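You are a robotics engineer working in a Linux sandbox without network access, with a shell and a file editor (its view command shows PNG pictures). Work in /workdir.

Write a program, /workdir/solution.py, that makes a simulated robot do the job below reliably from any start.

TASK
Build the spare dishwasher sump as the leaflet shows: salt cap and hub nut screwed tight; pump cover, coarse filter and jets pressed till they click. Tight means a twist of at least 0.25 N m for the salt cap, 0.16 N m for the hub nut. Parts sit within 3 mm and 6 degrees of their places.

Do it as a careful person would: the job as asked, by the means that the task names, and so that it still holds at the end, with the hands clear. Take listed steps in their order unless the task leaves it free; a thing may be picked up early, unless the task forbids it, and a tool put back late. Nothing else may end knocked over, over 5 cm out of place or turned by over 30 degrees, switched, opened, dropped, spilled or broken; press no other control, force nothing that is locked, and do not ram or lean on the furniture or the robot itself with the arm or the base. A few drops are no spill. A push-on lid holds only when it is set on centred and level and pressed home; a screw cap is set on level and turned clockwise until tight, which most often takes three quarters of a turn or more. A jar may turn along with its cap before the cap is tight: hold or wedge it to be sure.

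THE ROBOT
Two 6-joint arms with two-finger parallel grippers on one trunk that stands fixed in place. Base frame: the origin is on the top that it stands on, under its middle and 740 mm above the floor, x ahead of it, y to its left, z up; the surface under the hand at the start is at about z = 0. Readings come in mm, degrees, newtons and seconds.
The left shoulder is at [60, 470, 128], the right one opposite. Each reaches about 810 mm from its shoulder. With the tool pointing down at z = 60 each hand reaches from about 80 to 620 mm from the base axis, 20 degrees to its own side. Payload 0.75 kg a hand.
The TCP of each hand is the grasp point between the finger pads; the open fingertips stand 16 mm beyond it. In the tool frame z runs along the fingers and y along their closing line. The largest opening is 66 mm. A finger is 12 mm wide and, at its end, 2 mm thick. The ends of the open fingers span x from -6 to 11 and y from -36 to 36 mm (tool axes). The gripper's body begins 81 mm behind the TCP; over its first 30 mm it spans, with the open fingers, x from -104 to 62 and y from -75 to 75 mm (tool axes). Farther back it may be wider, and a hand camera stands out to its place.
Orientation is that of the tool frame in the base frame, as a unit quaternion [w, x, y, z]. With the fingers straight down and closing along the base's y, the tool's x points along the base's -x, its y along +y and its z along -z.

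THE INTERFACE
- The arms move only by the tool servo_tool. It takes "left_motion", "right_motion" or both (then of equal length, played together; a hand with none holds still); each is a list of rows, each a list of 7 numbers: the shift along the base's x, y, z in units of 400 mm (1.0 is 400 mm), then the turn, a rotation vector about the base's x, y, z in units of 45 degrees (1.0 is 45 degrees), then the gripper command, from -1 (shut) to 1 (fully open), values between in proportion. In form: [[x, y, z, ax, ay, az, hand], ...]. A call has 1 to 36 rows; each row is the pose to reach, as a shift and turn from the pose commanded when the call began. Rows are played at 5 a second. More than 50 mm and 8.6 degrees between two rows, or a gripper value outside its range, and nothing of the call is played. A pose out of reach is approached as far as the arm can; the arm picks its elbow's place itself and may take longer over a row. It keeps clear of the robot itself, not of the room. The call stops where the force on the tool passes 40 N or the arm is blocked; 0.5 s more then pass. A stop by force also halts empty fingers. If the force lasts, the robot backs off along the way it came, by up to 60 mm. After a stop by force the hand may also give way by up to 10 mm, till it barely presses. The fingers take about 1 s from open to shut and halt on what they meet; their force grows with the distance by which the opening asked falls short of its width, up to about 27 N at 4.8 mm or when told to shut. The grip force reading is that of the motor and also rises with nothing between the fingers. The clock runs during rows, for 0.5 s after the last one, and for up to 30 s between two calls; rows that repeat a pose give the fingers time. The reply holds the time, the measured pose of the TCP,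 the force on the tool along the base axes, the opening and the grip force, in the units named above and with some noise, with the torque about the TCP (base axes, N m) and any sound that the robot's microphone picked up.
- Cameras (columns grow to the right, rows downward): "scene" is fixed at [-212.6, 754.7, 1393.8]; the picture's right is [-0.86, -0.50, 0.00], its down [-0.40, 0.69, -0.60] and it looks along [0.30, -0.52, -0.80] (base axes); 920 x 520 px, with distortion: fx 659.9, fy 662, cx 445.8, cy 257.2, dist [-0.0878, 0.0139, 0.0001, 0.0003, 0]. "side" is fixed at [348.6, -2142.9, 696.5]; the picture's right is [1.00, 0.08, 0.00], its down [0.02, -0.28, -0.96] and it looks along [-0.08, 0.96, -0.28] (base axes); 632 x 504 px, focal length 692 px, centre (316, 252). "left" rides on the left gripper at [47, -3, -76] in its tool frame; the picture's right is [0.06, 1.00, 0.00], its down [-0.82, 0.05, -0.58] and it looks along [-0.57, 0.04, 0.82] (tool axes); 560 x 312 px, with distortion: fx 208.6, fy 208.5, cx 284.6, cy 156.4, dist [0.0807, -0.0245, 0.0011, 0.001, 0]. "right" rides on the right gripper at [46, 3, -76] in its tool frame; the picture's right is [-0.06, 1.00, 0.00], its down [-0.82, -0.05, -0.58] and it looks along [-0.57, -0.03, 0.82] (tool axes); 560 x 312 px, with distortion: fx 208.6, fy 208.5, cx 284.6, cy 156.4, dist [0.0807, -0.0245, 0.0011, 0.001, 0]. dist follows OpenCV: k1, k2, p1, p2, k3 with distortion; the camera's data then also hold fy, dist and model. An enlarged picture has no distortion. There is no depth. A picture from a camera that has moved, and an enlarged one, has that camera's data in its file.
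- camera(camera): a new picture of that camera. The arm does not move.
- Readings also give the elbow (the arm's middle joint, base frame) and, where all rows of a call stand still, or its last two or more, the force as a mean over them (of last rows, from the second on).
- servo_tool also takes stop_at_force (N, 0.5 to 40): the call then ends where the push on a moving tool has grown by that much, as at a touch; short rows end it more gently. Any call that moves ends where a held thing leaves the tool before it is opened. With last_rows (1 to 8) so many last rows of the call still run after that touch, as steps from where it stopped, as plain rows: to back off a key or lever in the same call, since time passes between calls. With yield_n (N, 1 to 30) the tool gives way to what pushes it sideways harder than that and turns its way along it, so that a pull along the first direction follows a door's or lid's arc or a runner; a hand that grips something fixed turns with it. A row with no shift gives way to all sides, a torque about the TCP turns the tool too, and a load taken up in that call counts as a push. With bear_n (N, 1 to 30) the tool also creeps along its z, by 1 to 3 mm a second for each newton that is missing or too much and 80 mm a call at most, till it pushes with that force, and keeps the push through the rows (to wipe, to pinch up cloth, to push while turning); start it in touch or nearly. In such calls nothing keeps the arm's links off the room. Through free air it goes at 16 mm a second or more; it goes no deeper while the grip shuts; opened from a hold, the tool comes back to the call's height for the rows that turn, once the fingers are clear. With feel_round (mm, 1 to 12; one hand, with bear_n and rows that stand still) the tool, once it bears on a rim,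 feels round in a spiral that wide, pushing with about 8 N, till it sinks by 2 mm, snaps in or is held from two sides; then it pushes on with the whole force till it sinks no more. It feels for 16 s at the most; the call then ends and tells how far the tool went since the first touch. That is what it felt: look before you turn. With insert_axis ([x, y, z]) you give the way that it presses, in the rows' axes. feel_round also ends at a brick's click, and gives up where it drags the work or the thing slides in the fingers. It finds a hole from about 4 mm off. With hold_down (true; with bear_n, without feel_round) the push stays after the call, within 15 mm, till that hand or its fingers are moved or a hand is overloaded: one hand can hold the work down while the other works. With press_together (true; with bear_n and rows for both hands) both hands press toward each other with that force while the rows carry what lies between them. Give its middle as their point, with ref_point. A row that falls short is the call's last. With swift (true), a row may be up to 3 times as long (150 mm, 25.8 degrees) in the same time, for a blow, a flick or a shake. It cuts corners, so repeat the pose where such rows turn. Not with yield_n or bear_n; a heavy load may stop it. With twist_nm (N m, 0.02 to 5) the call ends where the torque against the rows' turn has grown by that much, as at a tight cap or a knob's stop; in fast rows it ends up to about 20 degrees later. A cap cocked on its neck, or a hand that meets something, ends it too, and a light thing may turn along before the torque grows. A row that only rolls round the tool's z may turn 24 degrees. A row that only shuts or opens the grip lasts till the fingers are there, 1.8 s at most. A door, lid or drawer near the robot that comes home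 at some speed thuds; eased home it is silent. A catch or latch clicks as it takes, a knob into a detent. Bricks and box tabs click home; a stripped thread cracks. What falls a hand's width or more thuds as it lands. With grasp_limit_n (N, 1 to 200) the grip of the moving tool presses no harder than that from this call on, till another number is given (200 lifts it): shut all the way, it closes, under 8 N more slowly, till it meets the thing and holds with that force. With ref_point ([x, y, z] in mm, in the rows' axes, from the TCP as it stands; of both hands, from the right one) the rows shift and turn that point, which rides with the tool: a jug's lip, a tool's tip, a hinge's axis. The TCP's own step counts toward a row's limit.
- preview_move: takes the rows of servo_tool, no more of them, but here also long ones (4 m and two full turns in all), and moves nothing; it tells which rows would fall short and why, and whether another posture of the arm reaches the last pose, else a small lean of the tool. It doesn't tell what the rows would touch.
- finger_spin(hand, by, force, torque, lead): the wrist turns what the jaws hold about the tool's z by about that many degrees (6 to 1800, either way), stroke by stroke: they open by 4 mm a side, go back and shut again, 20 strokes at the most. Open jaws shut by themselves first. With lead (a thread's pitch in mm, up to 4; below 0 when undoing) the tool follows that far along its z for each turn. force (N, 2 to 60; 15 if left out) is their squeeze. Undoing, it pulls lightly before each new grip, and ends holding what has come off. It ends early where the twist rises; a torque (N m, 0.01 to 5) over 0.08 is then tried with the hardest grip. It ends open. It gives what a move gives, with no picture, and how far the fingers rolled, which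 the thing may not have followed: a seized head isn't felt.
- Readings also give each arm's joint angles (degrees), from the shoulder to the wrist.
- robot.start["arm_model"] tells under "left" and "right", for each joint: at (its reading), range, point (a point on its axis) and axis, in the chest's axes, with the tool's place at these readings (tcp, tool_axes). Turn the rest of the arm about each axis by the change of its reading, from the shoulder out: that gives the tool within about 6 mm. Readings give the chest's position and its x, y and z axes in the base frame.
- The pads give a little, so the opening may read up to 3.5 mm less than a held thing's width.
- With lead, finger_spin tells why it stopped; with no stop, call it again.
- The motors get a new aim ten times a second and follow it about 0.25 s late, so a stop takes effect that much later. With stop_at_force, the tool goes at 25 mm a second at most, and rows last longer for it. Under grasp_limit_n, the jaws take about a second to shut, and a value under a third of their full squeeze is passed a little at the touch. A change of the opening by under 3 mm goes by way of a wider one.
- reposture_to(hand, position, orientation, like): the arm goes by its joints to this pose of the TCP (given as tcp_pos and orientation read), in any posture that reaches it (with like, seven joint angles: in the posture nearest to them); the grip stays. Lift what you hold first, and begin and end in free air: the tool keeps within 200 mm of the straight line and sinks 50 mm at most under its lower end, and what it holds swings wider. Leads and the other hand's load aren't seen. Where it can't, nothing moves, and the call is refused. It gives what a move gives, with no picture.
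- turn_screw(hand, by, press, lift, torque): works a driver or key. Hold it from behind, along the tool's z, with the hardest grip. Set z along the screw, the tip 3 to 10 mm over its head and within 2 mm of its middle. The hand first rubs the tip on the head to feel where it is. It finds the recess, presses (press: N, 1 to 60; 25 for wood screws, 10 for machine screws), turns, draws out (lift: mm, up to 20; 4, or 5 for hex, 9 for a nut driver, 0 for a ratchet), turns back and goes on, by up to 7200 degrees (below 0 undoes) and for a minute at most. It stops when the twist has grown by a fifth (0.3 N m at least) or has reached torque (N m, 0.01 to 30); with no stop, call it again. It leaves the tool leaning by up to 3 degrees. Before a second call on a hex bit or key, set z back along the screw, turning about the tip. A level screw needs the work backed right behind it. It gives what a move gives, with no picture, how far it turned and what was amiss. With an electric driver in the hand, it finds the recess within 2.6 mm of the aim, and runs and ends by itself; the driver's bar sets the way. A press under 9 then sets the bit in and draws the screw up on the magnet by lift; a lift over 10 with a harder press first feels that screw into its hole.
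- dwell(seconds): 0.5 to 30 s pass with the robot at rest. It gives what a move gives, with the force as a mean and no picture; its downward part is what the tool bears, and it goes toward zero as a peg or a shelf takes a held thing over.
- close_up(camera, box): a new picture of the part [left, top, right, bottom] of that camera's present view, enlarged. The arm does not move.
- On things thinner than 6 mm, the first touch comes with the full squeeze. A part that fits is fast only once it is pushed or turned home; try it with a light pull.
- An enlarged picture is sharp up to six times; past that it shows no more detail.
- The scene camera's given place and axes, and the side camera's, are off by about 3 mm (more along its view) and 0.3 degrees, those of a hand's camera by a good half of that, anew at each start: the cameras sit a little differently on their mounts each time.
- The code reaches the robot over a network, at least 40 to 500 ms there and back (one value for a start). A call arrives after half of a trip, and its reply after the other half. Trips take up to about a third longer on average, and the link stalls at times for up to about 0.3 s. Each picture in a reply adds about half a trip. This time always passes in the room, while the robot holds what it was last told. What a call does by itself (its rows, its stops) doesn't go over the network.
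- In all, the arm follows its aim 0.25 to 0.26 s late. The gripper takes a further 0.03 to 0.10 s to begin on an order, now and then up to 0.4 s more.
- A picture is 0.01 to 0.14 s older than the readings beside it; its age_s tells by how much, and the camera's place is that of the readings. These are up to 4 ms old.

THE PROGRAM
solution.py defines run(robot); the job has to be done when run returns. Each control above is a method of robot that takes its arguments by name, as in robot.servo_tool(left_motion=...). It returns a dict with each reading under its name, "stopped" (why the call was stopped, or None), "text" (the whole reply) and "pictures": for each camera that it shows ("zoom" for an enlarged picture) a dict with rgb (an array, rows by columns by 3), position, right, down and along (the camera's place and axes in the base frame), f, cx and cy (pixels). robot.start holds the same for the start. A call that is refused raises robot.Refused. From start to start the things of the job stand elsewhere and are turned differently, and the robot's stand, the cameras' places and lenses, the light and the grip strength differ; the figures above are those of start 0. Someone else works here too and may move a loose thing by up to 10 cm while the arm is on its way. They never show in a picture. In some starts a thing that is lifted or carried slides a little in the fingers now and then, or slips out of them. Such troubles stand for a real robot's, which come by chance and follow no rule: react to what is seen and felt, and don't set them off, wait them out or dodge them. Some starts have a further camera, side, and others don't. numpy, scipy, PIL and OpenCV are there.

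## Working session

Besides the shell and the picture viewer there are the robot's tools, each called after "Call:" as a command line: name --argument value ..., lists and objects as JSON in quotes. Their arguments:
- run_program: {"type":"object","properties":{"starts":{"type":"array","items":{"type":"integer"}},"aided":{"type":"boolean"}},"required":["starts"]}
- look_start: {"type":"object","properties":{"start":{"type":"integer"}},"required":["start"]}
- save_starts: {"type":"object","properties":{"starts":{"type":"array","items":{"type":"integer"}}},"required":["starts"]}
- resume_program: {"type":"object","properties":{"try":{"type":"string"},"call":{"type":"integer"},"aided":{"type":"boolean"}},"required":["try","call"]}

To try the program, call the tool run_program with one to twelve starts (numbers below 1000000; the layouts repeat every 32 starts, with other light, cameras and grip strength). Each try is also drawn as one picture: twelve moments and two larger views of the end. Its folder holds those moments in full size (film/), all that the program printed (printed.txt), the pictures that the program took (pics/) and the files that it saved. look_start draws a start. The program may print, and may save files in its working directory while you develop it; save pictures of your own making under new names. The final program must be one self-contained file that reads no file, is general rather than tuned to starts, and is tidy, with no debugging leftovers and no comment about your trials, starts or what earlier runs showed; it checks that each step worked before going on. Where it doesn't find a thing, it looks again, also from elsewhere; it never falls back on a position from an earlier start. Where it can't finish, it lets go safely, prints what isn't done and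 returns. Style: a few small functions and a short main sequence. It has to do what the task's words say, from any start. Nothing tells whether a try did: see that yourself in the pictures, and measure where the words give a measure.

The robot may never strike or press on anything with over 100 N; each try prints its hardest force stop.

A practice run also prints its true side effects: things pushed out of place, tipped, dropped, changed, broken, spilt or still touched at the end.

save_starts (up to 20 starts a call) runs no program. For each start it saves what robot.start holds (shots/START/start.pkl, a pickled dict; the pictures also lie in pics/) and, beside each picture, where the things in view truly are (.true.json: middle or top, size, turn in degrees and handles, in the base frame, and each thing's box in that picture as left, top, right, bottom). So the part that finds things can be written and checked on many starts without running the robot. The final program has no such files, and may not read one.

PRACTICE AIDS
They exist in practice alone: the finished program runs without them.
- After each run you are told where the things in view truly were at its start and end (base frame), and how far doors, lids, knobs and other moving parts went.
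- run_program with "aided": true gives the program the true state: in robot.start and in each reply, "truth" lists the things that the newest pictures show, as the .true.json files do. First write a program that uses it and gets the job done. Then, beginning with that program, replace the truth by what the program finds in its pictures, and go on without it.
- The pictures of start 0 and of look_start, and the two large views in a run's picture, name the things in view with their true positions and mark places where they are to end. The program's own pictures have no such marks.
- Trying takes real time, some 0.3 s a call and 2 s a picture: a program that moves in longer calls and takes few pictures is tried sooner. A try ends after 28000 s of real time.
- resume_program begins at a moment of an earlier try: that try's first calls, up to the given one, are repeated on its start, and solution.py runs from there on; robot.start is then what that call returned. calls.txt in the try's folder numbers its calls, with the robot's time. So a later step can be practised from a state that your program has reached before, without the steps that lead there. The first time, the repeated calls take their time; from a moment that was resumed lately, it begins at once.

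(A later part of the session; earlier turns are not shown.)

Call:
run_program --starts '[76,77,78,79,80,81,82,83,84,85,86,87]'

```text
start 76: the program ran to its end; ended at 1752 s after 931 calls; force stops 0; side effects: none; picture: runs/019_start76/film.png
truly, at the start (base frame, mm): sump base middle [347.0, -94.0, 66.0], turned -94.0 degrees; pump impeller middle [129.0, -240.0, 14.0], turned -123.0 degrees; fine filter middle [218.0, 147.0, 25.0], turned -122.0 degrees; flat sieve middle [340.0, 209.0, 8.0], turned -71.0 degrees; salt seal middle [438.0, -329.0, 4.0], turned -96.0 degrees; thrust ring middle [308.0, -289.0, 5.0], turned -83.0 degrees; spray arm middle [203.0, -104.0, 12.0], turned -90.0 degrees; hub washer middle [366.0, -292.0, 4.0], turned -88.0 degrees; pump cover middle [209.0, -357.0, 14.0], turned -75.0 degrees; coarse filter middle [202.0, 236.0, 32.0], turned -73.0 degrees; salt cap middle [531.0, -373.0, 10.0], turned -79.0 degrees; hub nut middle [379.0, 109.0, 10.0], turned -98.0 degrees; blue jet middle [230.0, -283.0, 8.0], turned -99.0 degrees; blue jet middle [269.0, -412.0, 8.0], turned -68.0 degrees; blue jet middle [416.0, -272.0, 8.0], turned -106.0 degrees; blue jet middle [454.0, -411.0, 8.0], turned -61.0 degrees
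truly, at the end (base frame, mm): sump base middle [345.0, -95.0, 66.0], turned -95.0 degrees; pump impeller middle [294.0, -166.0, 24.0], turned -113.0 degrees; fine filter middle [333.0, -8.0, 35.0], turned -127.0 degrees; flat sieve middle [333.0, -8.0, 48.0], turned -92.0 degrees; salt seal middle [382.0, -193.0, 44.0], turned -40.0 degrees; thrust ring middle [346.0, -95.0, 87.0], turned -72.0 degrees; spray arm middle [346.0, -95.0, 103.0], turned -94.0 degrees; hub washer middle [346.0, -95.0, 113.0], turned 72.0 degrees; pump cover middle [294.0, -166.0, 47.0], turned -48.0 degrees; coarse filter middle [333.0, -8.0, 46.0], turned 117.0 degrees; salt cap middle [382.0, -193.0, 58.0], turned -149.0 degrees; hub nut middle [346.0, -95.0, 128.0], turned -107.0 degrees; blue jet middle [343.0, -145.0, 115.0], turned -87.0 degrees; blue jet middle [350.0, -46.0, 115.0], turned -10.0 degrees; blue jet middle [352.0, -11.0, 115.0], turned -128.0 degrees; blue jet middle [341.0, -180.0, 115.0], turned -4.0 degrees
Trying again: the pump impeller did not go home.
calls 931 cpu 266

start 77: the program ran to its end; ended at 1488 s after 957 calls; force stops 0; side effects: none; picture: runs/019_start77/film.png
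truly, at the start (base frame, mm): sump base middle [375.0, -81.0, 66.0], turned -93.0 degrees; pump impeller middle [90.0, -148.0, 14.0], turned -105.0 degrees; fine filter middle [200.0, 139.0, 25.0], turned -96.0 degrees; flat sieve middle [339.0, 197.0, 8.0], turned -67.0 degrees; salt seal middle [441.0, -304.0, 4.0], turned -94.0 degrees; thrust ring middle [308.0, -279.0, 5.0], turned -96.0 degrees; spray arm middle [182.0, -69.0, 12.0], turned -76.0 degrees; hub washer middle [379.0, -289.0, 4.0], turned -87.0 degrees; pump cover middle [143.0, -251.0, 14.0], turned -90.0 degrees; coarse filter middle [126.0, 180.0, 32.0], turned -81.0 degrees; salt cap middle [442.0, -398.0, 10.0], turned -71.0 degrees; hub nut middle [455.0, 102.0, 10.0], turned -92.0 degrees; blue jet middle [246.0, -327.0, 8.0], turned -91.0 degrees; blue jet middle [191.0, -319.0, 8.0], turned -85.0 degrees; blue jet middle [284.0, -370.0, 8.0], turned -114.0 degrees; blue jet middle [317.0, -411.0, 8.0], turned -92.0 degrees
truly, at the end (base frame, mm): sump base middle [373.0, -83.0, 66.0], turned -94.0 degrees; pump impeller middle [323.0, -154.0, 24.0], turned -109.0 degrees; fine filter middle [360.0, 5.0, 35.0], turned 140.0 degrees; flat sieve middle [360.0, 5.0, 48.0], turned -40.0 degrees; salt seal middle [410.0, -180.0, 44.0], turned -99.0 degrees; thrust ring middle [374.0, -83.0, 87.0], turned -84.0 degrees; spray arm middle [374.0, -83.0, 103.0], turned -95.0 degrees; hub washer middle [374.0, -83.0, 113.0], turned -93.0 degrees; pump cover middle [323.0, -154.0, 47.0], turned -110.0 degrees; coarse filter middle [360.0, 5.0, 46.0], turned 139.0 degrees; salt cap middle [411.0, -181.0, 58.0], turned -108.0 degrees; hub nut middle [374.0, -83.0, 128.0], turned -85.0 degrees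; blue jet middle [378.0, -34.0, 115.0], turned 129.0 degrees; blue jet middle [370.0, -133.0, 115.0], turned -60.0 degrees; blue jet middle [368.0, -168.0, 115.0], turned -74.0 degrees; blue jet middle [381.0, 1.0, 115.0], turned 156.0 degrees
calls 957 cpu 282

start 78: the program ran to its end; ended at 1683 s after 1042 calls; force stops 0; side effects: none; picture: runs/019_start78/film.png
truly, at the start (base frame, mm): sump base middle [374.0, -88.0, 66.0], turned -93.0 degrees; pump impeller middle [216.0, -323.0, 14.0], turned -113.0 degrees; fine filter middle [175.0, 116.0, 25.0], turned -77.0 degrees; flat sieve middle [340.0, 202.0, 8.0], turned -88.0 degrees; salt seal middle [445.0, -290.0, 4.0], turned -90.0 degrees; thrust ring middle [313.0, -286.0, 5.0], turned -110.0 degrees; spray arm middle [158.0, -69.0, 12.0], turned -81.0 degrees; hub washer middle [381.0, -286.0, 4.0], turned -89.0 degrees; pump cover middle [95.0, -309.0, 14.0], turned -100.0 degrees; coarse filter middle [149.0, 194.0, 32.0], turned -75.0 degrees; salt cap middle [455.0, -375.0, 10.0], turned -74.0 degrees; hub nut middle [381.0, 102.0, 10.0], turned -92.0 degrees; blue jet middle [164.0, -252.0, 8.0], turned -108.0 degrees; blue jet middle [202.0, -401.0, 8.0], turned -68.0 degrees; blue jet middle [305.0, -346.0, 8.0], turned -93.0 degrees; blue jet middle [319.0, -433.0, 8.0], turned -114.0 degrees
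truly, at the end (base frame, mm): sump base middle [361.0, -97.0, 66.0], turned -98.0 degrees; fine filter middle [354.0, -10.0, 35.0], turned 35.0 degrees; flat sieve middle [355.0, -10.0, 48.0], turned -97.0 degrees; salt seal middle [394.0, -197.0, 44.0], turned -4.0 degrees; spray arm middle [363.0, -98.0, 103.0], turned -98.0 degrees; hub washer middle [363.0, -98.0, 113.0], turned 65.0 degrees; pump cover middle [307.0, -166.0, 47.0], turned -122.0 degrees; coarse filter middle [354.0, -10.0, 46.0], turned 97.0 degrees; salt cap middle [393.0, -198.0, 58.0], turned -58.0 degrees; hub nut middle [363.0, -97.0, 128.0], turned -123.0 degrees; blue jet middle [356.0, -147.0, 115.0], turned -102.0 degrees; blue jet middle [351.0, -182.0, 115.0], turned -32.0 degrees; blue jet middle [370.0, -49.0, 115.0], turned -70.0 degrees; blue jet middle [375.0, -14.0, 115.0], turned 132.0 degrees; orange jet middle [380.0, 21.0, 115.0], turned 139.0 degrees; orange jet middle [345.0, -217.0, 115.0], turned -77.0 degrees
Trying again: the salt seal is not in the fingers.
Trying again: the salt seal did not go home.
Trying again: the right hand cannot reach [221.  84.  43.].
Trying again: the salt seal did not go home.
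calls 1042 cpu 308

start 79: the program ran to its end; ended at 1876 s after 945 calls; force stops 0; side effects: none; picture: runs/019_start79/film.png
truly, at the start (base frame, mm): sump base middle [343.0, -80.0, 66.0], turned -92.0 degrees; pump impeller middle [218.0, -280.0, 14.0], turned -88.0 degrees; fine filter middle [277.0, 133.0, 25.0], turned -106.0 degrees; flat sieve middle [409.0, 204.0, 8.0], turned -77.0 degrees; salt seal middle [437.0, -331.0, 4.0], turned -89.0 degrees; thrust ring middle [301.0, -291.0, 5.0], turned -86.0 degrees; spray arm middle [158.0, -97.0, 12.0], turned -97.0 degrees; hub washer middle [368.0, -285.0, 4.0], turned -64.0 degrees; pump cover middle [185.0, -349.0, 14.0], turned -98.0 degrees; coarse filter middle [175.0, 199.0, 32.0], turned -112.0 degrees; salt cap middle [525.0, -349.0, 10.0], turned -92.0 degrees; hub nut middle [433.0, 103.0, 10.0], turned -92.0 degrees; blue jet middle [246.0, -357.0, 8.0], turned -68.0 degrees; blue jet middle [342.0, -443.0, 8.0], turned -67.0 degrees; blue jet middle [424.0, -265.0, 8.0], turned -79.0 degrees; blue jet middle [325.0, -361.0, 8.0], turned -75.0 degrees
truly, at the end (base frame, mm): sump base middle [340.0, -84.0, 66.0], turned -92.0 degrees; pump impeller middle [292.0, -157.0, 24.0], turned -60.0 degrees; fine filter middle [325.0, 0.0, 35.0], turned -104.0 degrees; flat sieve middle [326.0, 1.0, 48.0], turned -109.0 degrees; salt seal middle [380.0, -181.0, 44.0], turned -92.0 degrees; thrust ring middle [341.0, -84.0, 87.0], turned -73.0 degrees; spray arm middle [342.0, -85.0, 103.0], turned -91.0 degrees; hub washer middle [341.0, -85.0, 113.0], turned -82.0 degrees; pump cover middle [292.0, -157.0, 47.0], turned -86.0 degrees; coarse filter middle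 [325.0, 0.0, 46.0], turned 170.0 degrees; salt cap middle [381.0, -181.0, 58.0], turned -146.0 degrees; hub nut middle [341.0, -84.0, 128.0], turned -107.0 degrees; blue jet middle [343.0, -35.0, 115.0], turned -41.0 degrees; blue jet middle [344.0, 0.0, 115.0], turned -159.0 degrees; blue jet middle [340.0, -135.0, 115.0], turned -94.0 degrees; blue jet middle [339.0, -170.0, 115.0], turned -48.0 degrees
Trying again: the fine filter did not go home.
calls 945 cpu 279

start 80: the program ran to its end; ended at 1721 s after 960 calls; force stops 0; side effects: none; picture: runs/019_start80/film.png
truly, at the start (base frame, mm): sump base middle [351.0, -86.0, 66.0], turned -84.0 degrees; pump impeller middle [218.0, -291.0, 14.0], turned -95.0 degrees; fine filter middle [168.0, 114.0, 25.0], turned -107.0 degrees; flat sieve middle [334.0, 176.0, 8.0], turned -98.0 degrees; salt seal middle [445.0, -290.0, 4.0], turned -90.0 degrees; thrust ring middle [299.0, -290.0, 5.0], turned -87.0 degrees; spray arm middle [171.0, -83.0, 12.0], turned -97.0 degrees; hub washer middle [377.0, -285.0, 4.0], turned -84.0 degrees; pump cover middle [114.0, -328.0, 14.0], turned -94.0 degrees; coarse filter middle [196.0, 198.0, 32.0], turned -83.0 degrees; salt cap middle [451.0, -378.0, 10.0], turned -90.0 degrees; hub nut middle [458.0, 129.0, 10.0], turned -92.0 degrees; blue jet middle [258.0, -346.0, 8.0], turned -87.0 degrees; blue jet middle [174.0, -344.0, 8.0], turned -88.0 degrees; blue jet middle [304.0, -341.0, 8.0], turned -103.0 degrees; blue jet middle [333.0, -425.0, 8.0], turned -120.0 degrees
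truly, at the end (base frame, mm): sump base middle [350.0, -88.0, 66.0], turned -83.0 degrees; pump impeller middle [314.0, -167.0, 24.0], turned -119.0 degrees; fine filter middle [322.0, -5.0, 35.0], turned -85.0 degrees; flat sieve middle [321.0, -5.0, 48.0], turned -108.0 degrees; salt seal middle [406.0, -177.0, 44.0], turned -99.0 degrees; thrust ring middle [351.0, -88.0, 87.0], turned -95.0 degrees; spray arm middle [352.0, -87.0, 103.0], turned -83.0 degrees; hub washer middle [352.0, -87.0, 113.0], turned 11.0 degrees; pump cover middle [314.0, -167.0, 47.0], turned -118.0 degrees; coarse filter middle [322.0, -5.0, 46.0], turned -42.0 degrees; salt cap middle [406.0, -177.0, 58.0], turned -73.0 degrees; hub nut middle [351.0, -88.0, 128.0], turned -123.0 degrees; blue jet middle [358.0, -137.0, 115.0], turned -22.0 degrees; blue jet middle [341.0, -3.0, 115.0], turned 128.0 degrees; blue jet middle [363.0, -172.0, 115.0], turned -52.0 degrees; blue jet middle [345.0, -38.0, 115.0], turned -53.0 degrees
Trying again: the coarse filter is not in the fingers.
Trying again: the coarse filter is not where it was.
calls 960 cpu 271

start 81: the program ran to its end; ended at 1656 s after 984 calls; force stops 0; side effects: none; picture: runs/019_start81/film.png
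truly, at the start (base frame, mm): sump base middle [333.0, -97.0, 66.0], turned -88.0 degrees; pump impeller middle [215.0, -284.0, 14.0], turned -77.0 degrees; fine filter middle [184.0, 96.0, 25.0], turned -78.0 degrees; flat sieve middle [331.0, 139.0, 8.0], turned -83.0 degrees; salt seal middle [445.0, -290.0, 4.0], turned -90.0 degrees; thrust ring middle [317.0, -300.0, 5.0], turned -89.0 degrees; spray arm middle [165.0, -105.0, 12.0], turned -90.0 degrees; hub washer middle [370.0, -290.0, 4.0], turned -84.0 degrees; pump cover middle [138.0, -306.0, 14.0], turned -67.0 degrees; coarse filter middle [216.0, 195.0, 32.0], turned -112.0 degrees; salt cap middle [451.0, -409.0, 10.0], turned -113.0 degrees; hub nut middle [426.0, 90.0, 10.0], turned -54.0 degrees; blue jet middle [225.0, -344.0, 8.0], turned -81.0 degrees; blue jet middle [266.0, -368.0, 8.0], turned -68.0 degrees; blue jet middle [336.0, -348.0, 8.0], turned -97.0 degrees; blue jet middle [274.0, -282.0, 8.0], turned -91.0 degrees
truly, at the end (base frame, mm): sump base middle [332.0, -99.0, 66.0], turned -88.0 degrees; pump impeller middle [289.0, -175.0, 24.0], turned -105.0 degrees; fine filter middle [312.0, -15.0, 35.0], turned -58.0 degrees; flat sieve middle [312.0, -16.0, 48.0], turned -97.0 degrees; salt seal middle [379.0, -193.0, 44.0], turned -29.0 degrees; thrust ring middle [333.0, -98.0, 87.0], turned -23.0 degrees; spray arm middle [334.0, -98.0, 103.0], turned -88.0 degrees; hub washer middle [333.0, -98.0, 113.0], turned 70.0 degrees; pump cover middle [289.0, -175.0, 47.0], turned -81.0 degrees; coarse filter middle [312.0, -15.0, 46.0], turned 100.0 degrees; salt cap middle [380.0, -192.0, 58.0], turned -87.0 degrees; hub nut middle [333.0, -99.0, 128.0], turned -59.0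 degrees; blue jet middle [337.0, -183.0, 115.0], turned -35.0 degrees; blue jet middle [330.0, -13.0, 115.0], turned -22.0 degrees; blue jet middle [336.0, -148.0, 115.0], turned -35.0 degrees; blue jet middle [332.0, -48.0, 115.0], turned -120.0 degrees
Trying again: the coarse filter is not in the fingers.
Trying again: the coarse filter is not where it was.
Trying again: the right hand was stopped on its way to [ 318. -309.  186.].
Trying again: the hub washer did not go home.
calls 984 cpu 278

start 82: the program ran to its end; ended at 1517 s after 938 calls; force stops 0; side effects: none; picture: runs/019_start82/film.png
truly, at the start (base frame, mm): sump base middle [339.0, -86.0, 66.0], turned -92.0 degrees; pump impeller middle [191.0, -274.0, 14.0], turned -89.0 degrees; fine filter middle [190.0, 101.0, 25.0], turned -79.0 degrees; flat sieve middle [347.0, 199.0, 8.0], turned -94.0 degrees; salt seal middle [445.0, -329.0, 4.0], turned -92.0 degrees; thrust ring middle [290.0, -267.0, 5.0], turned -93.0 degrees; spray arm middle [184.0, -98.0, 12.0], turned -82.0 degrees; hub washer middle [403.0, -267.0, 4.0], turned -92.0 degrees; pump cover middle [182.0, -359.0, 14.0], turned -82.0 degrees; coarse filter middle [130.0, 194.0, 32.0], turned -126.0 degrees; salt cap middle [563.0, -366.0, 10.0], turned -51.0 degrees; hub nut middle [458.0, 145.0, 10.0], turned -89.0 degrees; blue jet middle [292.0, -341.0, 8.0], turned -114.0 degrees; blue jet middle [335.0, -427.0, 8.0], turned -61.0 degrees; blue jet middle [282.0, -382.0, 8.0], turned -104.0 degrees; blue jet middle [245.0, -261.0, 8.0], turned -101.0 degrees
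truly, at the end (base frame, mm): sump base middle [339.0, -87.0, 66.0], turned -92.0 degrees; pump impeller middle [292.0, -161.0, 24.0], turned -60.0 degrees; fine filter middle [322.0, -1.0, 35.0], turned -68.0 degrees; flat sieve middle [323.0, -1.0, 48.0], turned -112.0 degrees; salt seal middle [381.0, -183.0, 44.0], turned -95.0 degrees; thrust ring middle [340.0, -87.0, 87.0], turned -125.0 degrees; spray arm middle [340.0, -87.0, 103.0], turned -92.0 degrees; hub washer middle [340.0, -87.0, 113.0], turned 43.0 degrees; pump cover middle [291.0, -161.0, 47.0], turned -68.0 degrees; coarse filter middle [322.0, -1.0, 46.0], turned -113.0 degrees; salt cap middle [380.0, -184.0, 58.0], turned 54.0 degrees; hub nut middle [340.0, -87.0, 128.0], turned -113.0 degrees; blue jet middle [341.0, -37.0, 115.0], turned -97.0 degrees; blue jet middle [339.0, -137.0, 115.0], turned -1.0 degrees; blue jet middle [338.0, -172.0, 115.0], turned -52.0 degrees; blue jet middle [342.0, -2.0, 115.0], turned 92.0 degrees
calls 938 cpu 280

start 83: the program ran to its end; ended at 1510 s after 908 calls; force stops 0; side effects: none; picture: runs/019_start83/film.png
truly, at the start (base frame, mm): sump base middle [375.0, -96.0, 66.0], turned -93.0 degrees; pump impeller middle [93.0, -150.0, 14.0], turned -60.0 degrees; fine filter middle [203.0, 107.0, 25.0], turned -98.0 degrees; flat sieve middle [335.0, 131.0, 8.0], turned -90.0 degrees; salt seal middle [428.0, -291.0, 4.0], turned -90.0 degrees; thrust ring middle [286.0, -290.0, 5.0], turned -91.0 degrees; spray arm middle [204.0, -78.0, 12.0], turned -89.0 degrees; hub washer middle [343.0, -282.0, 4.0], turned -82.0 degrees; pump cover middle [98.0, -232.0, 14.0], turned -109.0 degrees; coarse filter middle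 [171.0, 226.0, 32.0], turned -111.0 degrees; salt cap middle [480.0, -379.0, 10.0], turned -99.0 degrees; hub nut middle [431.0, 131.0, 10.0], turned -74.0 degrees; blue jet middle [206.0, -242.0, 8.0], turned -69.0 degrees; blue jet middle [237.0, -312.0, 8.0], turned -65.0 degrees; blue jet middle [266.0, -354.0, 8.0], turned -93.0 degrees; blue jet middle [304.0, -351.0, 8.0], turned -83.0 degrees
truly, at the end (base frame, mm): sump base middle [371.0, -103.0, 66.0], turned -93.0 degrees; pump impeller middle [323.0, -175.0, 24.0], turned -135.0 degrees; fine filter middle [357.0, -17.0, 35.0], turned 104.0 degrees; flat sieve middle [357.0, -17.0, 48.0], turned 102.0 degrees; salt seal middle [412.0, -199.0, 44.0], turned -124.0 degrees; thrust ring middle [373.0, -103.0, 87.0], turned -94.0 degrees; spray arm middle [372.0, -103.0, 103.0], turned -93.0 degrees; hub washer middle [372.0, -103.0, 113.0], turned 34.0 degrees; pump cover middle [323.0, -175.0, 47.0], turned -143.0 degrees; coarse filter middle [357.0, -17.0, 46.0], turned 127.0 degrees; salt cap middle [411.0, -200.0, 58.0], turned -79.0 degrees; hub nut middle [372.0, -103.0, 128.0], turned -129.0 degrees; blue jet middle [368.0, -188.0, 115.0], turned -57.0 degrees; blue jet middle [375.0, -53.0, 115.0], turned -26.0 degrees; blue jet middle [377.0, -18.0, 115.0], turned 145.0 degrees; blue jet middle [370.0, -153.0, 115.0], turned -41.0 degrees
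calls 908 cpu 275

start 84: the program ran to its end; ended at 1511 s after 927 calls; force stops 0; side effects: none; picture: runs/019_start84/film.png
truly, at the start (base frame, mm): sump base middle [342.0, -86.0, 66.0], turned -93.0 degrees; pump impeller middle [238.0, -272.0, 14.0], turned -84.0 degrees; fine filter middle [202.0, 77.0, 25.0], turned -90.0 degrees; flat sieve middle [362.0, 172.0, 8.0], turned -102.0 degrees; salt seal middle [437.0, -285.0, 4.0], turned -94.0 degrees; thrust ring middle [309.0, -286.0, 5.0], turned -82.0 degrees; spray arm middle [159.0, -118.0, 12.0], turned -91.0 degrees; hub washer middle [363.0, -276.0, 4.0], turned -69.0 degrees; pump cover middle [92.0, -315.0, 14.0], turned -58.0 degrees; coarse filter middle [157.0, 163.0, 32.0], turned -92.0 degrees; salt cap middle [520.0, -376.0, 10.0], turned -67.0 degrees; hub nut middle [455.0, 100.0, 10.0], turned -90.0 degrees; blue jet middle [265.0, -320.0, 8.0], turned -81.0 degrees; blue jet middle [243.0, -401.0, 8.0], turned -59.0 degrees; blue jet middle [324.0, -342.0, 8.0], turned -76.0 degrees; blue jet middle [304.0, -389.0, 8.0], turned -63.0 degrees
truly, at the end (base frame, mm): sump base middle [337.0, -92.0, 66.0], turned -95.0 degrees; pump impeller middle [285.0, -164.0, 24.0], turned -44.0 degrees; fine filter middle [325.0, -7.0, 35.0], turned -77.0 degrees; flat sieve middle [326.0, -7.0, 48.0], turned -123.0 degrees; salt seal middle [373.0, -191.0, 44.0], turned -128.0 degrees; thrust ring middle [338.0, -93.0, 87.0], turned -72.0 degrees; spray arm middle [338.0, -93.0, 103.0], turned -95.0 degrees; hub washer middle [338.0, -93.0, 113.0], turned 89.0 degrees; pump cover middle [286.0, -163.0, 47.0], turned -78.0 degrees; coarse filter middle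 [325.0, -7.0, 46.0], turned 71.0 degrees; salt cap middle [374.0, -191.0, 58.0], turned -47.0 degrees; hub nut middle [338.0, -93.0, 128.0], turned -98.0 degrees; blue jet middle [331.0, -178.0, 115.0], turned -56.0 degrees; blue jet middle [342.0, -43.0, 115.0], turned -20.0 degrees; blue jet middle [334.0, -143.0, 115.0], turned -38.0 degrees; blue jet middle [345.0, -8.0, 115.0], turned 130.0 degrees
calls 927 cpu 277

start 85: the program ran to its end; ended at 1602 s after 915 calls; force stops 0; side effects: none; picture: runs/019_start85/film.png
truly, at the start (base frame, mm): sump base middle [355.0, -88.0, 66.0], turned -93.0 degrees; pump impeller middle [228.0, -302.0, 14.0], turned -71.0 degrees; fine filter middle [228.0, 154.0, 25.0], turned -74.0 degrees; flat sieve middle [345.0, 158.0, 8.0], turned -104.0 degrees; salt seal middle [433.0, -289.0, 4.0], turned -95.0 degrees; thrust ring middle [298.0, -273.0, 5.0], turned -88.0 degrees; spray arm middle [172.0, -76.0, 12.0], turned -78.0 degrees; hub washer middle [351.0, -293.0, 4.0], turned -96.0 degrees; pump cover middle [132.0, -287.0, 14.0], turned -84.0 degrees; coarse filter middle [109.0, 170.0, 32.0], turned -83.0 degrees; salt cap middle [496.0, -372.0, 10.0], turned -100.0 degrees; hub nut middle [459.0, 110.0, 10.0], turned -88.0 degrees; blue jet middle [198.0, -248.0, 8.0], turned -59.0 degrees; blue jet middle [238.0, -351.0, 8.0], turned -66.0 degrees; blue jet middle [436.0, -361.0, 8.0], turned -91.0 degrees; blue jet middle [206.0, -394.0, 8.0], turned -68.0 degrees
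truly, at the end (base frame, mm): sump base middle [355.0, -88.0, 66.0], turned -93.0 degrees; pump impeller middle [307.0, -160.0, 24.0], turned -104.0 degrees; fine filter middle [341.0, -2.0, 35.0], turned -75.0 degrees; flat sieve middle [342.0, -1.0, 48.0], turned -106.0 degrees; salt seal middle [396.0, -185.0, 44.0], turned -113.0 degrees; thrust ring middle [356.0, -88.0, 87.0], turned -106.0 degrees; spray arm middle [356.0, -87.0, 103.0], turned -93.0 degrees; hub washer middle [356.0, -87.0, 113.0], turned 0.0 degrees; pump cover middle [307.0, -160.0, 47.0], turned -87.0 degrees; coarse filter middle [341.0, -2.0, 46.0], turned 138.0 degrees; salt cap middle [395.0, -185.0, 58.0], turned -79.0 degrees; hub nut middle [356.0, -88.0, 128.0], turned 158.0 degrees; blue jet middle [353.0, -137.0, 115.0], turned -25.0 degrees; blue jet middle [351.0, -172.0, 115.0], turned -40.0 degrees; blue jet middle [362.0, -2.0, 115.0], turned 174.0 degrees; blue jet middle [359.0, -37.0, 115.0], turned -43.0 degrees
calls 915 cpu 281

start 86: the program ran to its end; ended at 1710 s after 1085 calls; force stops 0; side effects: none; picture: runs/019_start86/film.png
truly, at the start (base frame, mm): sump base middle [382.0, -90.0, 66.0], turned -93.0 degrees; pump impeller middle [155.0, -170.0, 14.0], turned -126.0 degrees; fine filter middle [210.0, 104.0, 25.0], turned -91.0 degrees; flat sieve middle [339.0, 158.0, 8.0], turned -105.0 degrees; salt seal middle [431.0, -288.0, 4.0], turned -92.0 degrees; thrust ring middle [316.0, -274.0, 5.0], turned -84.0 degrees; spray arm middle [237.0, -91.0, 12.0], turned -95.0 degrees; hub washer middle [367.0, -273.0, 4.0], turned -84.0 degrees; pump cover middle [103.0, -313.0, 14.0], turned -81.0 degrees; coarse filter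 middle [147.0, 193.0, 32.0], turned -73.0 degrees; salt cap middle [489.0, -370.0, 10.0], turned -100.0 degrees; hub nut middle [439.0, 136.0, 10.0], turned -108.0 degrees; blue jet middle [270.0, -267.0, 8.0], turned -60.0 degrees; blue jet middle [151.0, -247.0, 8.0], turned -89.0 degrees; blue jet middle [233.0, -315.0, 8.0], turned -71.0 degrees; blue jet middle [250.0, -400.0, 8.0], turned -96.0 degrees
truly, at the end (base frame, mm): sump base middle [377.0, -93.0, 66.0], turned -95.0 degrees; pump impeller middle [327.0, -164.0, 24.0], turned -116.0 degrees; fine filter middle [366.0, -8.0, 35.0], turned 143.0 degrees; flat sieve middle [367.0, -8.0, 48.0], turned 26.0 degrees; salt seal middle [416.0, -191.0, 44.0], turned -128.0 degrees; spray arm middle [379.0, -94.0, 103.0], turned -94.0 degrees; hub washer middle [379.0, -93.0, 113.0], turned -104.0 degrees; pump cover middle [327.0, -164.0, 47.0], turned -100.0 degrees; coarse filter middle [366.0, -8.0, 46.0], turned 162.0 degrees; salt cap middle [415.0, -191.0, 58.0], turned -81.0 degrees; hub nut middle [379.0, -93.0, 128.0], turned -149.0 degrees; blue jet middle [375.0, -144.0, 115.0], turned -64.0 degrees; blue jet middle [372.0, -178.0, 115.0], turned -108.0 degrees; blue jet middle [382.0, -44.0, 115.0], turned 165.0 degrees; blue jet middle [385.0, -9.0, 115.0], turned 140.0 degrees; orange jet middle [370.0, -213.0, 115.0], turned -102.0 degrees
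Trying again: the salt seal did not go home.
Trying again: the orange jet is not in the fingers.
Trying again: the orange jet is not where it was.
calls 1085 cpu 342

start 87: the program ran to its end; ended at 2253 s after 1560 calls; force stops 0; side effects: none; picture: runs/019_start87/film.png
truly, at the start (base frame, mm): sump base middle [337.0, -80.0, 66.0], turned -92.0 degrees; pump impeller middle [239.0, -339.0, 14.0], turned -101.0 degrees; fine filter middle [172.0, 99.0, 25.0], turned -89.0 degrees; flat sieve middle [348.0, 179.0, 8.0], turned -117.0 degrees; salt seal middle [436.0, -321.0, 4.0], turned -83.0 degrees; thrust ring middle [286.0, -279.0, 5.0], turned -78.0 degrees; spray arm middle [169.0, -83.0, 12.0], turned -89.0 degrees; hub washer middle [356.0, -281.0, 4.0], turned -81.0 degrees; pump cover middle [153.0, -304.0, 14.0], turned -117.0 degrees; coarse filter middle [157.0, 202.0, 32.0], turned -85.0 degrees; salt cap middle [523.0, -354.0, 10.0], turned -98.0 degrees; hub nut middle [454.0, 152.0, 10.0], turned -79.0 degrees; blue jet middle [238.0, -260.0, 8.0], turned -97.0 degrees; blue jet middle [174.0, -389.0, 8.0], turned -54.0 degrees; blue jet middle [312.0, -344.0, 8.0], turned -67.0 degrees; blue jet middle [250.0, -406.0, 8.0], turned -117.0 degrees
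truly, at the end (base frame, mm): sump base middle [337.0, -81.0, 66.0], turned -92.0 degrees; pump impeller middle [290.0, -154.0, 24.0], turned -43.0 degrees; fine filter middle [320.0, 4.0, 35.0], turned -73.0 degrees; flat sieve middle [320.0, 4.0, 48.0], turned -138.0 degrees; salt seal middle [379.0, -176.0, 44.0], turned -2.0 degrees; thrust ring middle [286.0, -279.0, 5.0], turned -78.0 degrees; spray arm middle [168.0, -83.0, 12.0], turned -88.0 degrees; hub washer middle [356.0, -281.0, 4.0], turned -81.0 degrees; pump cover middle [290.0, -154.0, 47.0], turned -119.0 degrees; coarse filter middle [320.0, 4.0, 46.0], turned -87.0 degrees; salt cap middle [211.0, -5.0, 10.0], turned 22.0 degrees; hub nut middle [454.0, 152.0, 10.0], turned -79.0 degrees; blue jet middle [238.0, -260.0, 8.0], turned -97.0 degrees; blue jet middle [174.0, -389.0, 8.0], turned -54.0 degrees; blue jet middle [312.0, -344.0, 8.0], turned -67.0 degrees; blue jet middle [250.0, -406.0, 8.0], turned -117.0 degrees
Trying again: the salt seal is not in the fingers.
Trying again: the salt seal is not where it was.
Trying again: no hand can take the salt cap to its seat.
Trying again: no hand can take the salt cap to its seat.
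Trying again: no hand can take the salt cap to its seat.
Trying again: no hand can take the salt cap to its seat.
Trying again: no hand can take the salt cap to its seat.
Trying again: no hand can take the salt cap to its seat.
Trying again: no hand can take the salt cap to its seat.
Trying again: no hand can take the salt cap to its seat.
Trying again: no hand can take the salt cap to its seat.
Trying again: no hand can take the salt cap to its seat.
Stopped: the salt cap could not be fitted. Not fitted: salt cap, thrust ring, spray arm, hub washer, hub nut, orange jet, blue jet, blue jet, blue jet, blue jet, orange jet.
calls 1560 cpu 416
```

```bash
cd /workdir; grep -n -E "TROUBLE|MISSING|RIM|HARDER|GAVE" runs/019_start*/say.txt | cut -c1-200 | grep -v start87; echo; sed -n '/salt seal/,$p' runs/019_start87/say.txt | cut -c1-200 | head -60
```

```text
runs/019_start76/say.txt:4:[67] HARDER pump impeller [ 0.1   0.94 15.91 -0.01  0.   -0.03] 7.700000000000001
runs/019_start76/say.txt:6:[72] TROUBLE the pump impeller did not go home
runs/019_start76/say.txt:8:[92] RIM pump impeller [ 0.97  0.68 16.18 -0.16 -0.16  0.15] 7.99
runs/019_start76/say.txt:20:[129] RIM pump cover [ 0.07  0.57  6.15  0.35 -0.17 -0.01] 5.390000000000001
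runs/019_start76/say.txt:48:[294] RIM salt seal [ 0.16  0.1  18.94  0.07 -0.18 -0.03] 6.290000000000001
runs/019_start77/say.txt:4:[68] RIM pump impeller [ 2.63  2.33 17.56  0.57 -0.65 -0.06] 5.445
runs/019_start77/say.txt:11:[69] HARDER pump impeller [ 0.55 -1.87  6.68  1.26 -0.83 -0.11] -4.154999999999999
runs/019_start77/say.txt:17:[115] RIM pump cover [-1.05  0.5   7.13  0.18  0.03  0.72] 7.790000000000001
runs/019_start77/say.txt:169:[916] HARDER orange jet [ 2.47  0.28 -8.31  1.56 -1.18 -0.3 ] 4.7
runs/019_start78/say.txt:4:[73] RIM pump impeller [ 2.17  2.11 17.08  0.36 -0.67  0.11] 7.199999999999999
runs/019_start78/say.txt:11:[74] HARDER pump impeller [-0.19 -2.11  5.72  0.83 -0.71  0.66] -5.0
runs/019_start78/say.txt:17:[118] RIM pump cover [ 0.87  0.6   6.27  0.43 -0.43 -0.19] 5.095
runs/019_start78/say.txt:44:[268] TROUBLE the salt seal is not in the fingers
runs/019_start78/say.txt:48:[308] HARDER salt seal [ 1.28  0.76 16.44  0.29 -0.51  0.08] 7.805000000000001
runs/019_start78/say.txt:50:[310] TROUBLE the salt seal did not go home
runs/019_start78/say.txt:52:[315] TROUBLE the right hand cannot reach [221.  84.  43.]
runs/019_start78/say.txt:54:[335] HARDER salt seal [ 1.38  0.95 13.48  0.47 -0.73 -0.12] 12.525
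runs/019_start78/say.txt:56:[336] TROUBLE the salt seal did not go home
runs/019_start79/say.txt:1:[33] MISSING flat sieve
runs/019_start79/say.txt:15:[170] RIM fine filter [ 0.57 -0.78 29.55 -0.15 -0.1   0.06] 8.145
runs/019_start79/say.txt:22:[171] HARDER fine filter [-0.91 -0.23 23.28 -1.85 -0.04 -0.14] -1.1550000000000002
runs/019_start79/say.txt:24:[173] TROUBLE the fine filter did not go home
runs/019_start80/say.txt:4:[68] RIM pump impeller [ 2.19  2.98 17.65  0.94 -0.72  0.21] 6.7
runs/019_start80/say.txt:30:[219] TROUBLE the coarse filter is not in the fingers
runs/019_start80/say.txt:33:[226] TROUBLE the coarse filter is not where it was
runs/019_start81/say.txt:23:[224] TROUBLE the coarse filter is not in the fingers
runs/019_start81/say.txt:26:[230] TROUBLE the coarse filter is not where it was
runs/019_start81/say.txt:60:[424] TROUBLE the right hand was stopped on its way to [ 318. -309.  186.]
runs/019_start81/say.txt:74:[557] HARDER hub washer [ 0.46  1.47  8.19  0.31 -0.02  0.13] 7.699999999999999
runs/019_start81/say.txt:76:[559] TROUBLE the hub washer did not go home
runs/019_start83/say.txt:149:[886] HARDER orange jet [ 0.98  0.79 -0.76  0.67 -0.32 -0.25] 4.544999999999999
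runs/019_start84/say.txt:14:[151] RIM fine filter [-0.09  0.37 29.28 -0.03  0.09 -0.27] 6.445
runs/019_start86/say.txt:1:[36] MISSING flat sieve
runs/019_start86/say.txt:2:[50] MISSING fine filter
runs/019_start86/say.txt:3:[79] MISSING coarse filter
runs/019_start86/say.txt:7:[168] RIM pump impeller [ 2.39  2.98 16.75  0.44 -0.37 -0.04] 9.49
runs/019_start86/say.txt:39:[371] RIM salt seal [ 2.57  2.   20.59  0.32 -0.69  0.28] 4.590000000000001
runs/019_start86/say.txt:46:[372] HARDER salt seal [ 0.63  0.18  8.62  1.26 -1.35  0.7 ] -1.81
runs/019_start86/say.txt:48:[378] TROUBLE the salt seal did not go home
runs/019_start86/say.txt:171:[1009] TROUBLE the orange jet is not in the fingers
runs/019_start86/say.txt:174:[1015] TROUBLE the orange jet is not where it was

[271] PLAN salt seal 17.7 right 0
[277] look salt seal [ 1.17 -0.87 -1.02  0.    0.    0.  ] 0.89 1.0
[287] TROUBLE the salt seal is not in the fingers
[289] PLAN salt seal 29.8 right 0
[294] look salt seal [-0.4  -6.72  0.03  0.    0.   -0.  ] 0.04 0.1111111111111111
[294] TROUBLE the salt seal is not where it was
[298] PLAN salt seal 18.2 right 0
[302] look salt seal [ 1.22 -2.85 -0.95  0.    0.    0.  ] 0.87 1.0
[322] hold salt seal 53.9 [ 0.38 -0.14  1.25 -0.06 -1.43 -0.01] [0.78, 0.78]
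[339] seated salt seal [-0.32  0.25 -1.48  0.23  0.03  0.49] 10.0 
[345] check salt seal [-0.34  0.67 -1.14  1.06 -2.82 -0.  ] 0.89  base [343.98 -77.82  -1.82]
[345] PLAN salt cap 8.1 right 0
[350] look salt cap [ 0.27 -0.98 -1.31  0.    0.    0.  ] 0.51 1.0
[370] hold salt cap 53.9 [ 0.18 -0.12  8.21  0.04 -6.48  0.  ] [0.18, 0.53]
[379] PLAN salt cap 6.4 right 0
[383] look salt cap [ 4.58  0.29 -1.    0.    0.   -0.  ] 0.61 1.0
[403] hold salt cap 54.1 [-0.01 -0.1   0.2  -0.32  0.63  0.  ] [0.68, 0.68]
[420] PLAN salt cap 6.4 right 0
[425] look salt cap [ 1.1  -3.4  -1.11  0.    0.    0.  ] 0.64 1.0
[441] TROUBLE no hand can take the salt cap to its seat
[446] hold salt cap 54.7 [-0.2  -0.09  0.19 -0.13 -0.16 -0.  ] [0.62, 0.63]
[462] PLAN salt cap 6.4 right 0
[466] look salt cap [-0.3  -2.26 -0.93  0.    0.    0.  ] 0.6 1.0
[486] hold salt cap 54.8 [-0.24 -0.07  0.37  0.05 -0.24 -0.  ] [0.62, 0.53]
[503] PLAN salt cap 6.4 right 0
[507] look salt cap [ 0.32 -1.05 -0.9   0.    0.    0.  ] 0.62 1.0
[528] hold salt cap 53.9 [ 0.48 -0.12  0.26  0.08  0.66 -0.  ] [0.65, 0.65]
[545] PLAN salt cap 6.4 right 0
[550] look salt cap [ 1.12 -3.05 -1.07  0.    0.    0.  ] 0.61 1.0
[565] TROUBLE no hand can take the salt cap to its seat
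[570] hold salt cap 54.8 [ 0.46 -0.17  0.24 -0.22  0.73  0.  ] [0.66, 0.66]
[585] PLAN salt cap 6.4 right 0
[590] look salt cap [ 1.12 -3.67 -1.01  0.    0.   -0.  ] 0.61 1.0
[609] hold salt cap 54.9 [ 0.34 -0.2   0.37 -0.1   0.74  0.  ] [0.63, 0.63]
[625] PLAN salt cap 6.4 right 0
[630] look salt cap [ 1.22 -3.   -1.05  0.    0.    0.  ] 0.63 1.0
[650] hold salt cap 54.3 [ 0.85 -0.17  2.75 -0.    2.51  0.  ] [0.62, 0.63]
[665] PLAN salt cap 6.5 right 0
[670] look salt cap [ 0.91 -2.57 -0.95  0.    0.   -0.  ] 0.6 1.0
[687] TROUBLE no hand can take the salt cap to its seat
[692] hold salt cap 54.8 [ 0.1  -0.02  0.36 -0.16  0.62  0.  ] [0.66, 0.67]
[706] PLAN salt cap 6.4 right 0
[711] look salt cap [ 1.32 -1.74 -1.11  0.    0.    0.  ] 0.6 1.0
[730] hold salt cap 55.0 [-0.02 -0.11  0.32 -0.13 -0.02 -0.  ] [0.65, 0.65]
[746] PLAN salt cap 6.4 right 0
[750] look salt cap [ 0.13 -1.88 -0.92  0.    0.    0.  ] 0.62 1.0
[772] hold salt cap 54.7 [ 0.13 -0.21  0.29  0.01  0.85 -0.  ] [0.65, 0.65]
[788] PLAN salt cap 6.4 right 0
[793] look salt cap [ 1.5  -3.43 -1.06  0.    0.    0.  ] 0.61 1.0
[808] TROUBLE no hand can take the salt cap to its seat
[813] hold salt cap 54.1 [ 0.15 -0.1   0.34 -0.05  0.75  0.  ] [0.62, 0.64]
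[827] PLAN salt cap 6.4 right 0
[832] look salt cap [ 1.15 -2.59 -0.89  0.    0.    0.  ] 0.63 1.0
[851] hold salt cap 54.4 [-0.2  -0.08  0.38 -0.21 -0.25 -0.  ] [0.65, 0.65]
[866] PLAN salt cap 6.4 right 0
[870] look salt cap [-0.01 -1.89 -0.78  0.    0.    0.  ] 0.61 1.0
[889] hold salt cap 54.5 [ 0.29 -0.08  0.37  0.25  0.69 -0.  ] [0.62, 0.62]
[903] PLAN salt cap 6.4 right 0
[908] look salt cap [ 0.86 -2.55 -1.17  0.    0.    0.  ] 0.61 1.0
[925] TROUBLE no hand can take the salt cap to its seat
```

```bash
cd /workdir && cat dev/lib.py dev/steps.py dev/tight.py; python3 dev/tight.py 019
```

```text
import sys,glob,pickle,json,time
sys.path.insert(0,'/workdir/dev')
for f in sorted(glob.glob('/workdir/src/[a-y]_*.py')): exec(compile(open(f).read(),f,'exec'))
np.set_printoptions(suppress=True,linewidth=200,precision=2)
def reading_pose(r,side):
    T=pose(*r[side+'_tcp_pos']); T[:3,:3]=Rotation.from_quat(np.roll(r[side+'_orientation'],-1)).as_matrix(); return T
def truth(s): return json.load(open(f'/workdir/shots/{s%32}/pics/000_scene.true.json'))['things']
def base_truth(s):
    t=truth(s)[0]; return pose(*t['centre'][:2],0,0,0,t['yaw']+90)@pose(1,0,0)
def overlay(view,items,k=2,crop=None):
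    im=cv2.resize(np.clip(view.rgb[...,::-1],0,255).astype(np.uint8),None,fx=k,fy=k,interpolation=cv2.INTER_CUBIC)
    for o,T in items:
        for p in (view.trace(o,T)[0]+.5+.5j)*k:
            if abs(p)<1e4: cv2.circle(im,(int(p.real*16),int(p.imag*16)),14,(255,0,255),-1,cv2.LINE_AA,4)
    return im
def sheet(ims,fn,cols=3):
    h,w=max(i.shape[0] for i in ims),max(i.shape[1] for i in ims)
    ims=[cv2.copyMakeBorder(i,0,h-i.shape[0],0,w-i.shape[1],0) for i in ims]; ims+=[ims[0]*0]*(-len(ims)%cols)
    cv2.imwrite(fn,np.vstack([np.hstack(ims[i:i+cols]) for i in range(0,len(ims),cols)]))
class Run:
    """a logged run: pic(n) -> picture dict, bench(n) -> Bench in the state before call n"""
    def __init__(s,prefix):
        s.dir=sorted(glob.glob(f'/workdir/runs/{prefix}*'))[0]; s.D=pickle.load(open(s.dir+'/log.pkl','rb')); s.log={l['n']:l for l in s.D['log']}
        F=sorted((f for f in glob.glob(s.dir+'/pics/*.png') if not f.split('/')[-1].startswith('000_')),key=lambda f:int(f.split('/')[-1].split('_')[0]))
        N=[l['n'] for l in s.D['log'] if l['name'] in('camera','close_up')]
        s.files=dict(zip(N[::-1],F[::-1]))
    def pic(s,n):
        p=json.load(open(s.files[n][:-3]+'json')); p['rgb']=cv2.imread(s.files[n])[...,::-1]; return p
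    def bench(s,n):
        st={**s.D['start'],'pictures':{k:{**p,'rgb':np.zeros(p['rgb'],np.uint8)} for k,p in s.D['start']['pictures'].items()}}
        b=Bench(type('R',(),dict(start=st))); S=s.log[n]['before'] if n in s.log else s.D['end']
        for a,d in zip(b.arms,S['arms']): a.__dict__.update(d)
        for t,(l,c,f) in zip(b.things,S['things']): t.local,t.carrier,t.fitted=l,None if c is None else (b.things+b.arms)[c-len(S['things'])-2 if c>=len(S['things']) else c],f
        return b
    def view(s,n,after=False):
        b=s.bench(n+after); v=View(s.pic(n)); a=next((a for a in b.arms if a.name==s.log[n]['kw']['camera']),None)
        if a: a.joints=a.linkage.solve(v.pose@inv(a.mount),a.joints); v.pose=a.eye()
        return b,a,v
import sys; sys.path.insert(0,'/workdir/dev')
from lib import *
R=Run(sys.argv[1]); lo,hi=int(sys.argv[2]),int(sys.argv[3])
for n in range(lo,hi+1):
    l=R.log.get(n)
    if not l: continue
    extra=' | '.join(x for x in l['r']['text'].split('\n') if not x.startswith(('left_','right_','chest','clock','left joints','right joints','stops so far')))
    if l['name'] in('camera','close_up'): print(n,l['name'],l['stack'][-3:-1]); continue
    b=R.bench(n+1); side='left' if 'left_motion' in l['kw'] or l['kw'].get('hand')=='left' else 'right'; a=b.arms[side=='left']
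    held=[t for t in b.things if t.carrier is a]; T=inv(b.base.pose)@(held[0].pose if held else a.pose)
    row=np.array(l['kw'].get(side+'_motion',[[0]*7])[-1])
    print(n,l['stack'][-3][:6],side[0],np.round(row[:3]*400,1),'P' if held else 'T',np.round(T[:3,3],1),np.round(np.degrees(T[:2,2]),1),'F',l['r'][side+'_force'],l['r'][side+'_finger_gap'],extra[:150])
import sys,re,glob
for d in sorted(glob.glob(f'/workdir/runs/{sys.argv[1]}*')):
    out=[];base=[]
    for l in open(d+'/say.txt'):
        m=re.match(r'\[\d+\] roll ([\d.]+) ([-\d.]+) ([-\d.]+)',l)
        if m and float(m[1])<3: out.append('%.2f(%.1f)'%(float(m[3]),float(m[2])%10))
        elif m: out=out if 'cap' in ''.join(out) and 0 else out; out.append('.') 
        if 'OVER' in l: out.append('OVER')
        if 'crack' in l: out.append('CRACK')
        m=re.match(r'\[\d+\] check (salt seal|salt cap|hub washer|hub nut).*base \[(.*)\]',l)
        if m: out.append('\n   '+m[1]+' '+' '.join('%.1f'%float(x) for x in m[2].split())+' ') 
    print(d[-2:],' '.join(out))
76 
   salt seal 352.8 -97.7 -4.3  . . . . . . . 0.07(5.8) 0.23(5.8) 0.33(6.2) 0.43(6.8) 
   salt cap 349.4 -98.7 -4.7  
   hub washer 351.1 -99.2 -4.6  . . . . . . . . . . . . . . -0.09(3.6) 0.07(3.8) 0.21(3.8) 0.27(4.5) 0.22(5.6) 0.30(6.2) 0.30(7.0) 0.29(8.4) 0.32(9.0) 
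   hub nut 349.6 -100.0 -4.9 
77 
   salt seal 377.6 -76.0 -3.5  . . . . . . . . -0.12(4.4) 0.03(4.3) 0.15(4.3) 0.30(4.5) 0.43(4.7) 
   salt cap 375.4 -77.6 -4.0  
   hub washer 375.4 -76.4 -4.1  . . . . . . . . . . . . . . -0.08(3.3) 0.06(3.4) 0.22(3.5) 0.25(4.8) 0.25(5.4) 0.26(6.4) 0.26(7.3) 0.29(8.4) 0.33(9.2) 
   hub nut 374.1 -77.8 -4.2 
78 
   salt seal 371.3 -98.7 -7.7  . . . . . . . 0.29(7.8) 0.41(8.7) 0.43(9.5) 
   salt cap 369.2 -99.5 -7.5  
   hub washer 371.0 -97.8 -7.8  . . . . . . . . . . . . . . -0.01(9.0) 0.16(9.1) 0.26(9.6) 0.26(0.5) 0.29(1.4) 0.30(2.1) 0.29(3.2) 0.33(4.4) 
   hub nut 367.5 -101.1 -8.0 
79 
   salt seal 334.4 -82.1 -2.2  . . . . . . . 0.11(5.9) 0.23(5.9) 0.36(6.1) 0.40(6.5) 0.47(7.2) 
   salt cap 333.6 -83.2 -2.3  
   hub washer 334.0 -82.8 -2.4  . . . . . . . . . . . . . . -0.04(0.9) 0.13(1.1) 0.30(1.3) 0.26(2.2) 0.33(3.1) 
   hub nut 332.6 -86.5 -2.5 
80 
   salt seal 336.9 -80.4 6.2  . . . . . . . 0.01(1.3) 0.12(1.3) 0.29(1.3) 0.40(1.7) 0.47(2.0) 
   salt cap 336.4 -80.0 6.7  
   hub washer 338.0 -81.1 6.8  . . . . . . . . . . . . . . -0.02(9.9) 0.14(0.1) 0.22(0.6) 0.20(1.7) 0.25(2.7) 0.24(3.5) 0.25(4.5) 0.22(5.1) 0.28(6.6) 0.26(7.0) 0.29(8.0) 0.33(8.9) 
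   hub nut 336.1 -82.4 6.5 
81 
   salt seal 338.0 -103.2 1.6  . . . . . . . 0.32(6.8) 0.36(7.3) 0.36(8.0) 0.41(8.5) 0.50(9.2) 
   salt cap 337.2 -103.7 1.6  
   hub washer 337.9 -103.2 1.6  . . . . . . . . . . . . . . -0.08(9.7) 0.12(9.7) 0.22(9.7) 0.31(0.2) 
   hub nut 336.5 -105.2 1.4 
82 
   salt seal 338.6 -84.9 -2.1  . . . . . . . 0.12(2.9) 0.26(2.9) 0.29(3.3) 0.36(4.1) 0.43(4.6) 0.49(5.4) 
   salt cap 339.4 -84.5 -1.9  
   hub washer 340.0 -83.5 -1.9  . . . . . . . . . . . . . . -0.03(1.3) 0.20(1.3) 0.24(1.7) 0.26(2.6) 0.25(3.4) 0.26(4.6) 0.25(5.7) 0.30(6.4) 0.29(7.4) 0.34(8.0) 
   hub nut 338.3 -85.8 -1.9 
83 
   salt seal 375.9 -93.0 -2.8  . . . . . . . -0.11(0.1) 0.03(0.1) 0.18(0.1) 0.39(0.1) 0.54(0.4) 
   salt cap 376.5 -93.9 -2.1  
   hub washer 377.2 -91.7 -2.5  . . . . . . . . . . . . . . -0.10(9.4) 0.08(9.4) 0.23(9.5) 0.28(0.4) 0.28(1.2) 0.30(1.9) 0.32(3.3) 
   hub nut 372.0 -98.7 -3.3 
84 
   salt seal 342.0 -82.0 -3.6  . . . . . . . -0.14(5.7) -0.03(5.7) 0.12(5.7) 0.26(5.8) 0.38(6.5) 0.51(7.1) 
   salt cap 339.5 -84.3 -4.6  
   hub washer 338.3 -84.0 -4.8  . . . . . . . . . . . . . . -0.02(1.2) 0.13(1.3) 0.18(2.0) 0.21(2.7) 0.22(4.0) 0.27(4.5) 0.25(5.6) 0.25(6.4) 0.28(7.5) 0.32(8.4) 
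   hub nut 335.6 -89.2 -5.1 
85 
   salt seal 363.3 -85.8 -3.0  . . . . . . . -0.06(5.1) 0.14(4.9) 0.24(5.1) 0.33(5.2) 0.42(5.8) 0.50(6.5) 
   salt cap 361.7 -85.8 -3.0  
   hub washer 363.2 -87.1 -2.9  . . . . . . . . . . . . . . -0.02(8.2) 0.12(8.4) 0.25(8.4) 0.24(9.5) 0.24(0.4) 0.24(1.5) 0.32(2.0) 
   hub nut 362.8 -86.1 -3.0 
86 
   salt seal 374.2 -94.3 -4.4  . . . . . . . 0.09(5.8) 0.28(5.8) 0.35(5.9) 0.45(6.2) 
   salt cap 372.4 -94.7 -4.8  
   hub washer 373.1 -94.5 -4.7  . . . . . . . . . . . . . . -0.03(6.0) 0.08(5.9) 0.19(6.3) 0.24(7.1) 0.21(8.3) 0.24(9.3) 0.25(0.2) 0.27(1.1) 0.28(1.9) 0.28(2.9) 0.30(3.6) 0.32(4.7) 
   hub nut 371.9 -96.0 -4.9 
87 
   salt seal 344.0 -77.8 -1.8 
```

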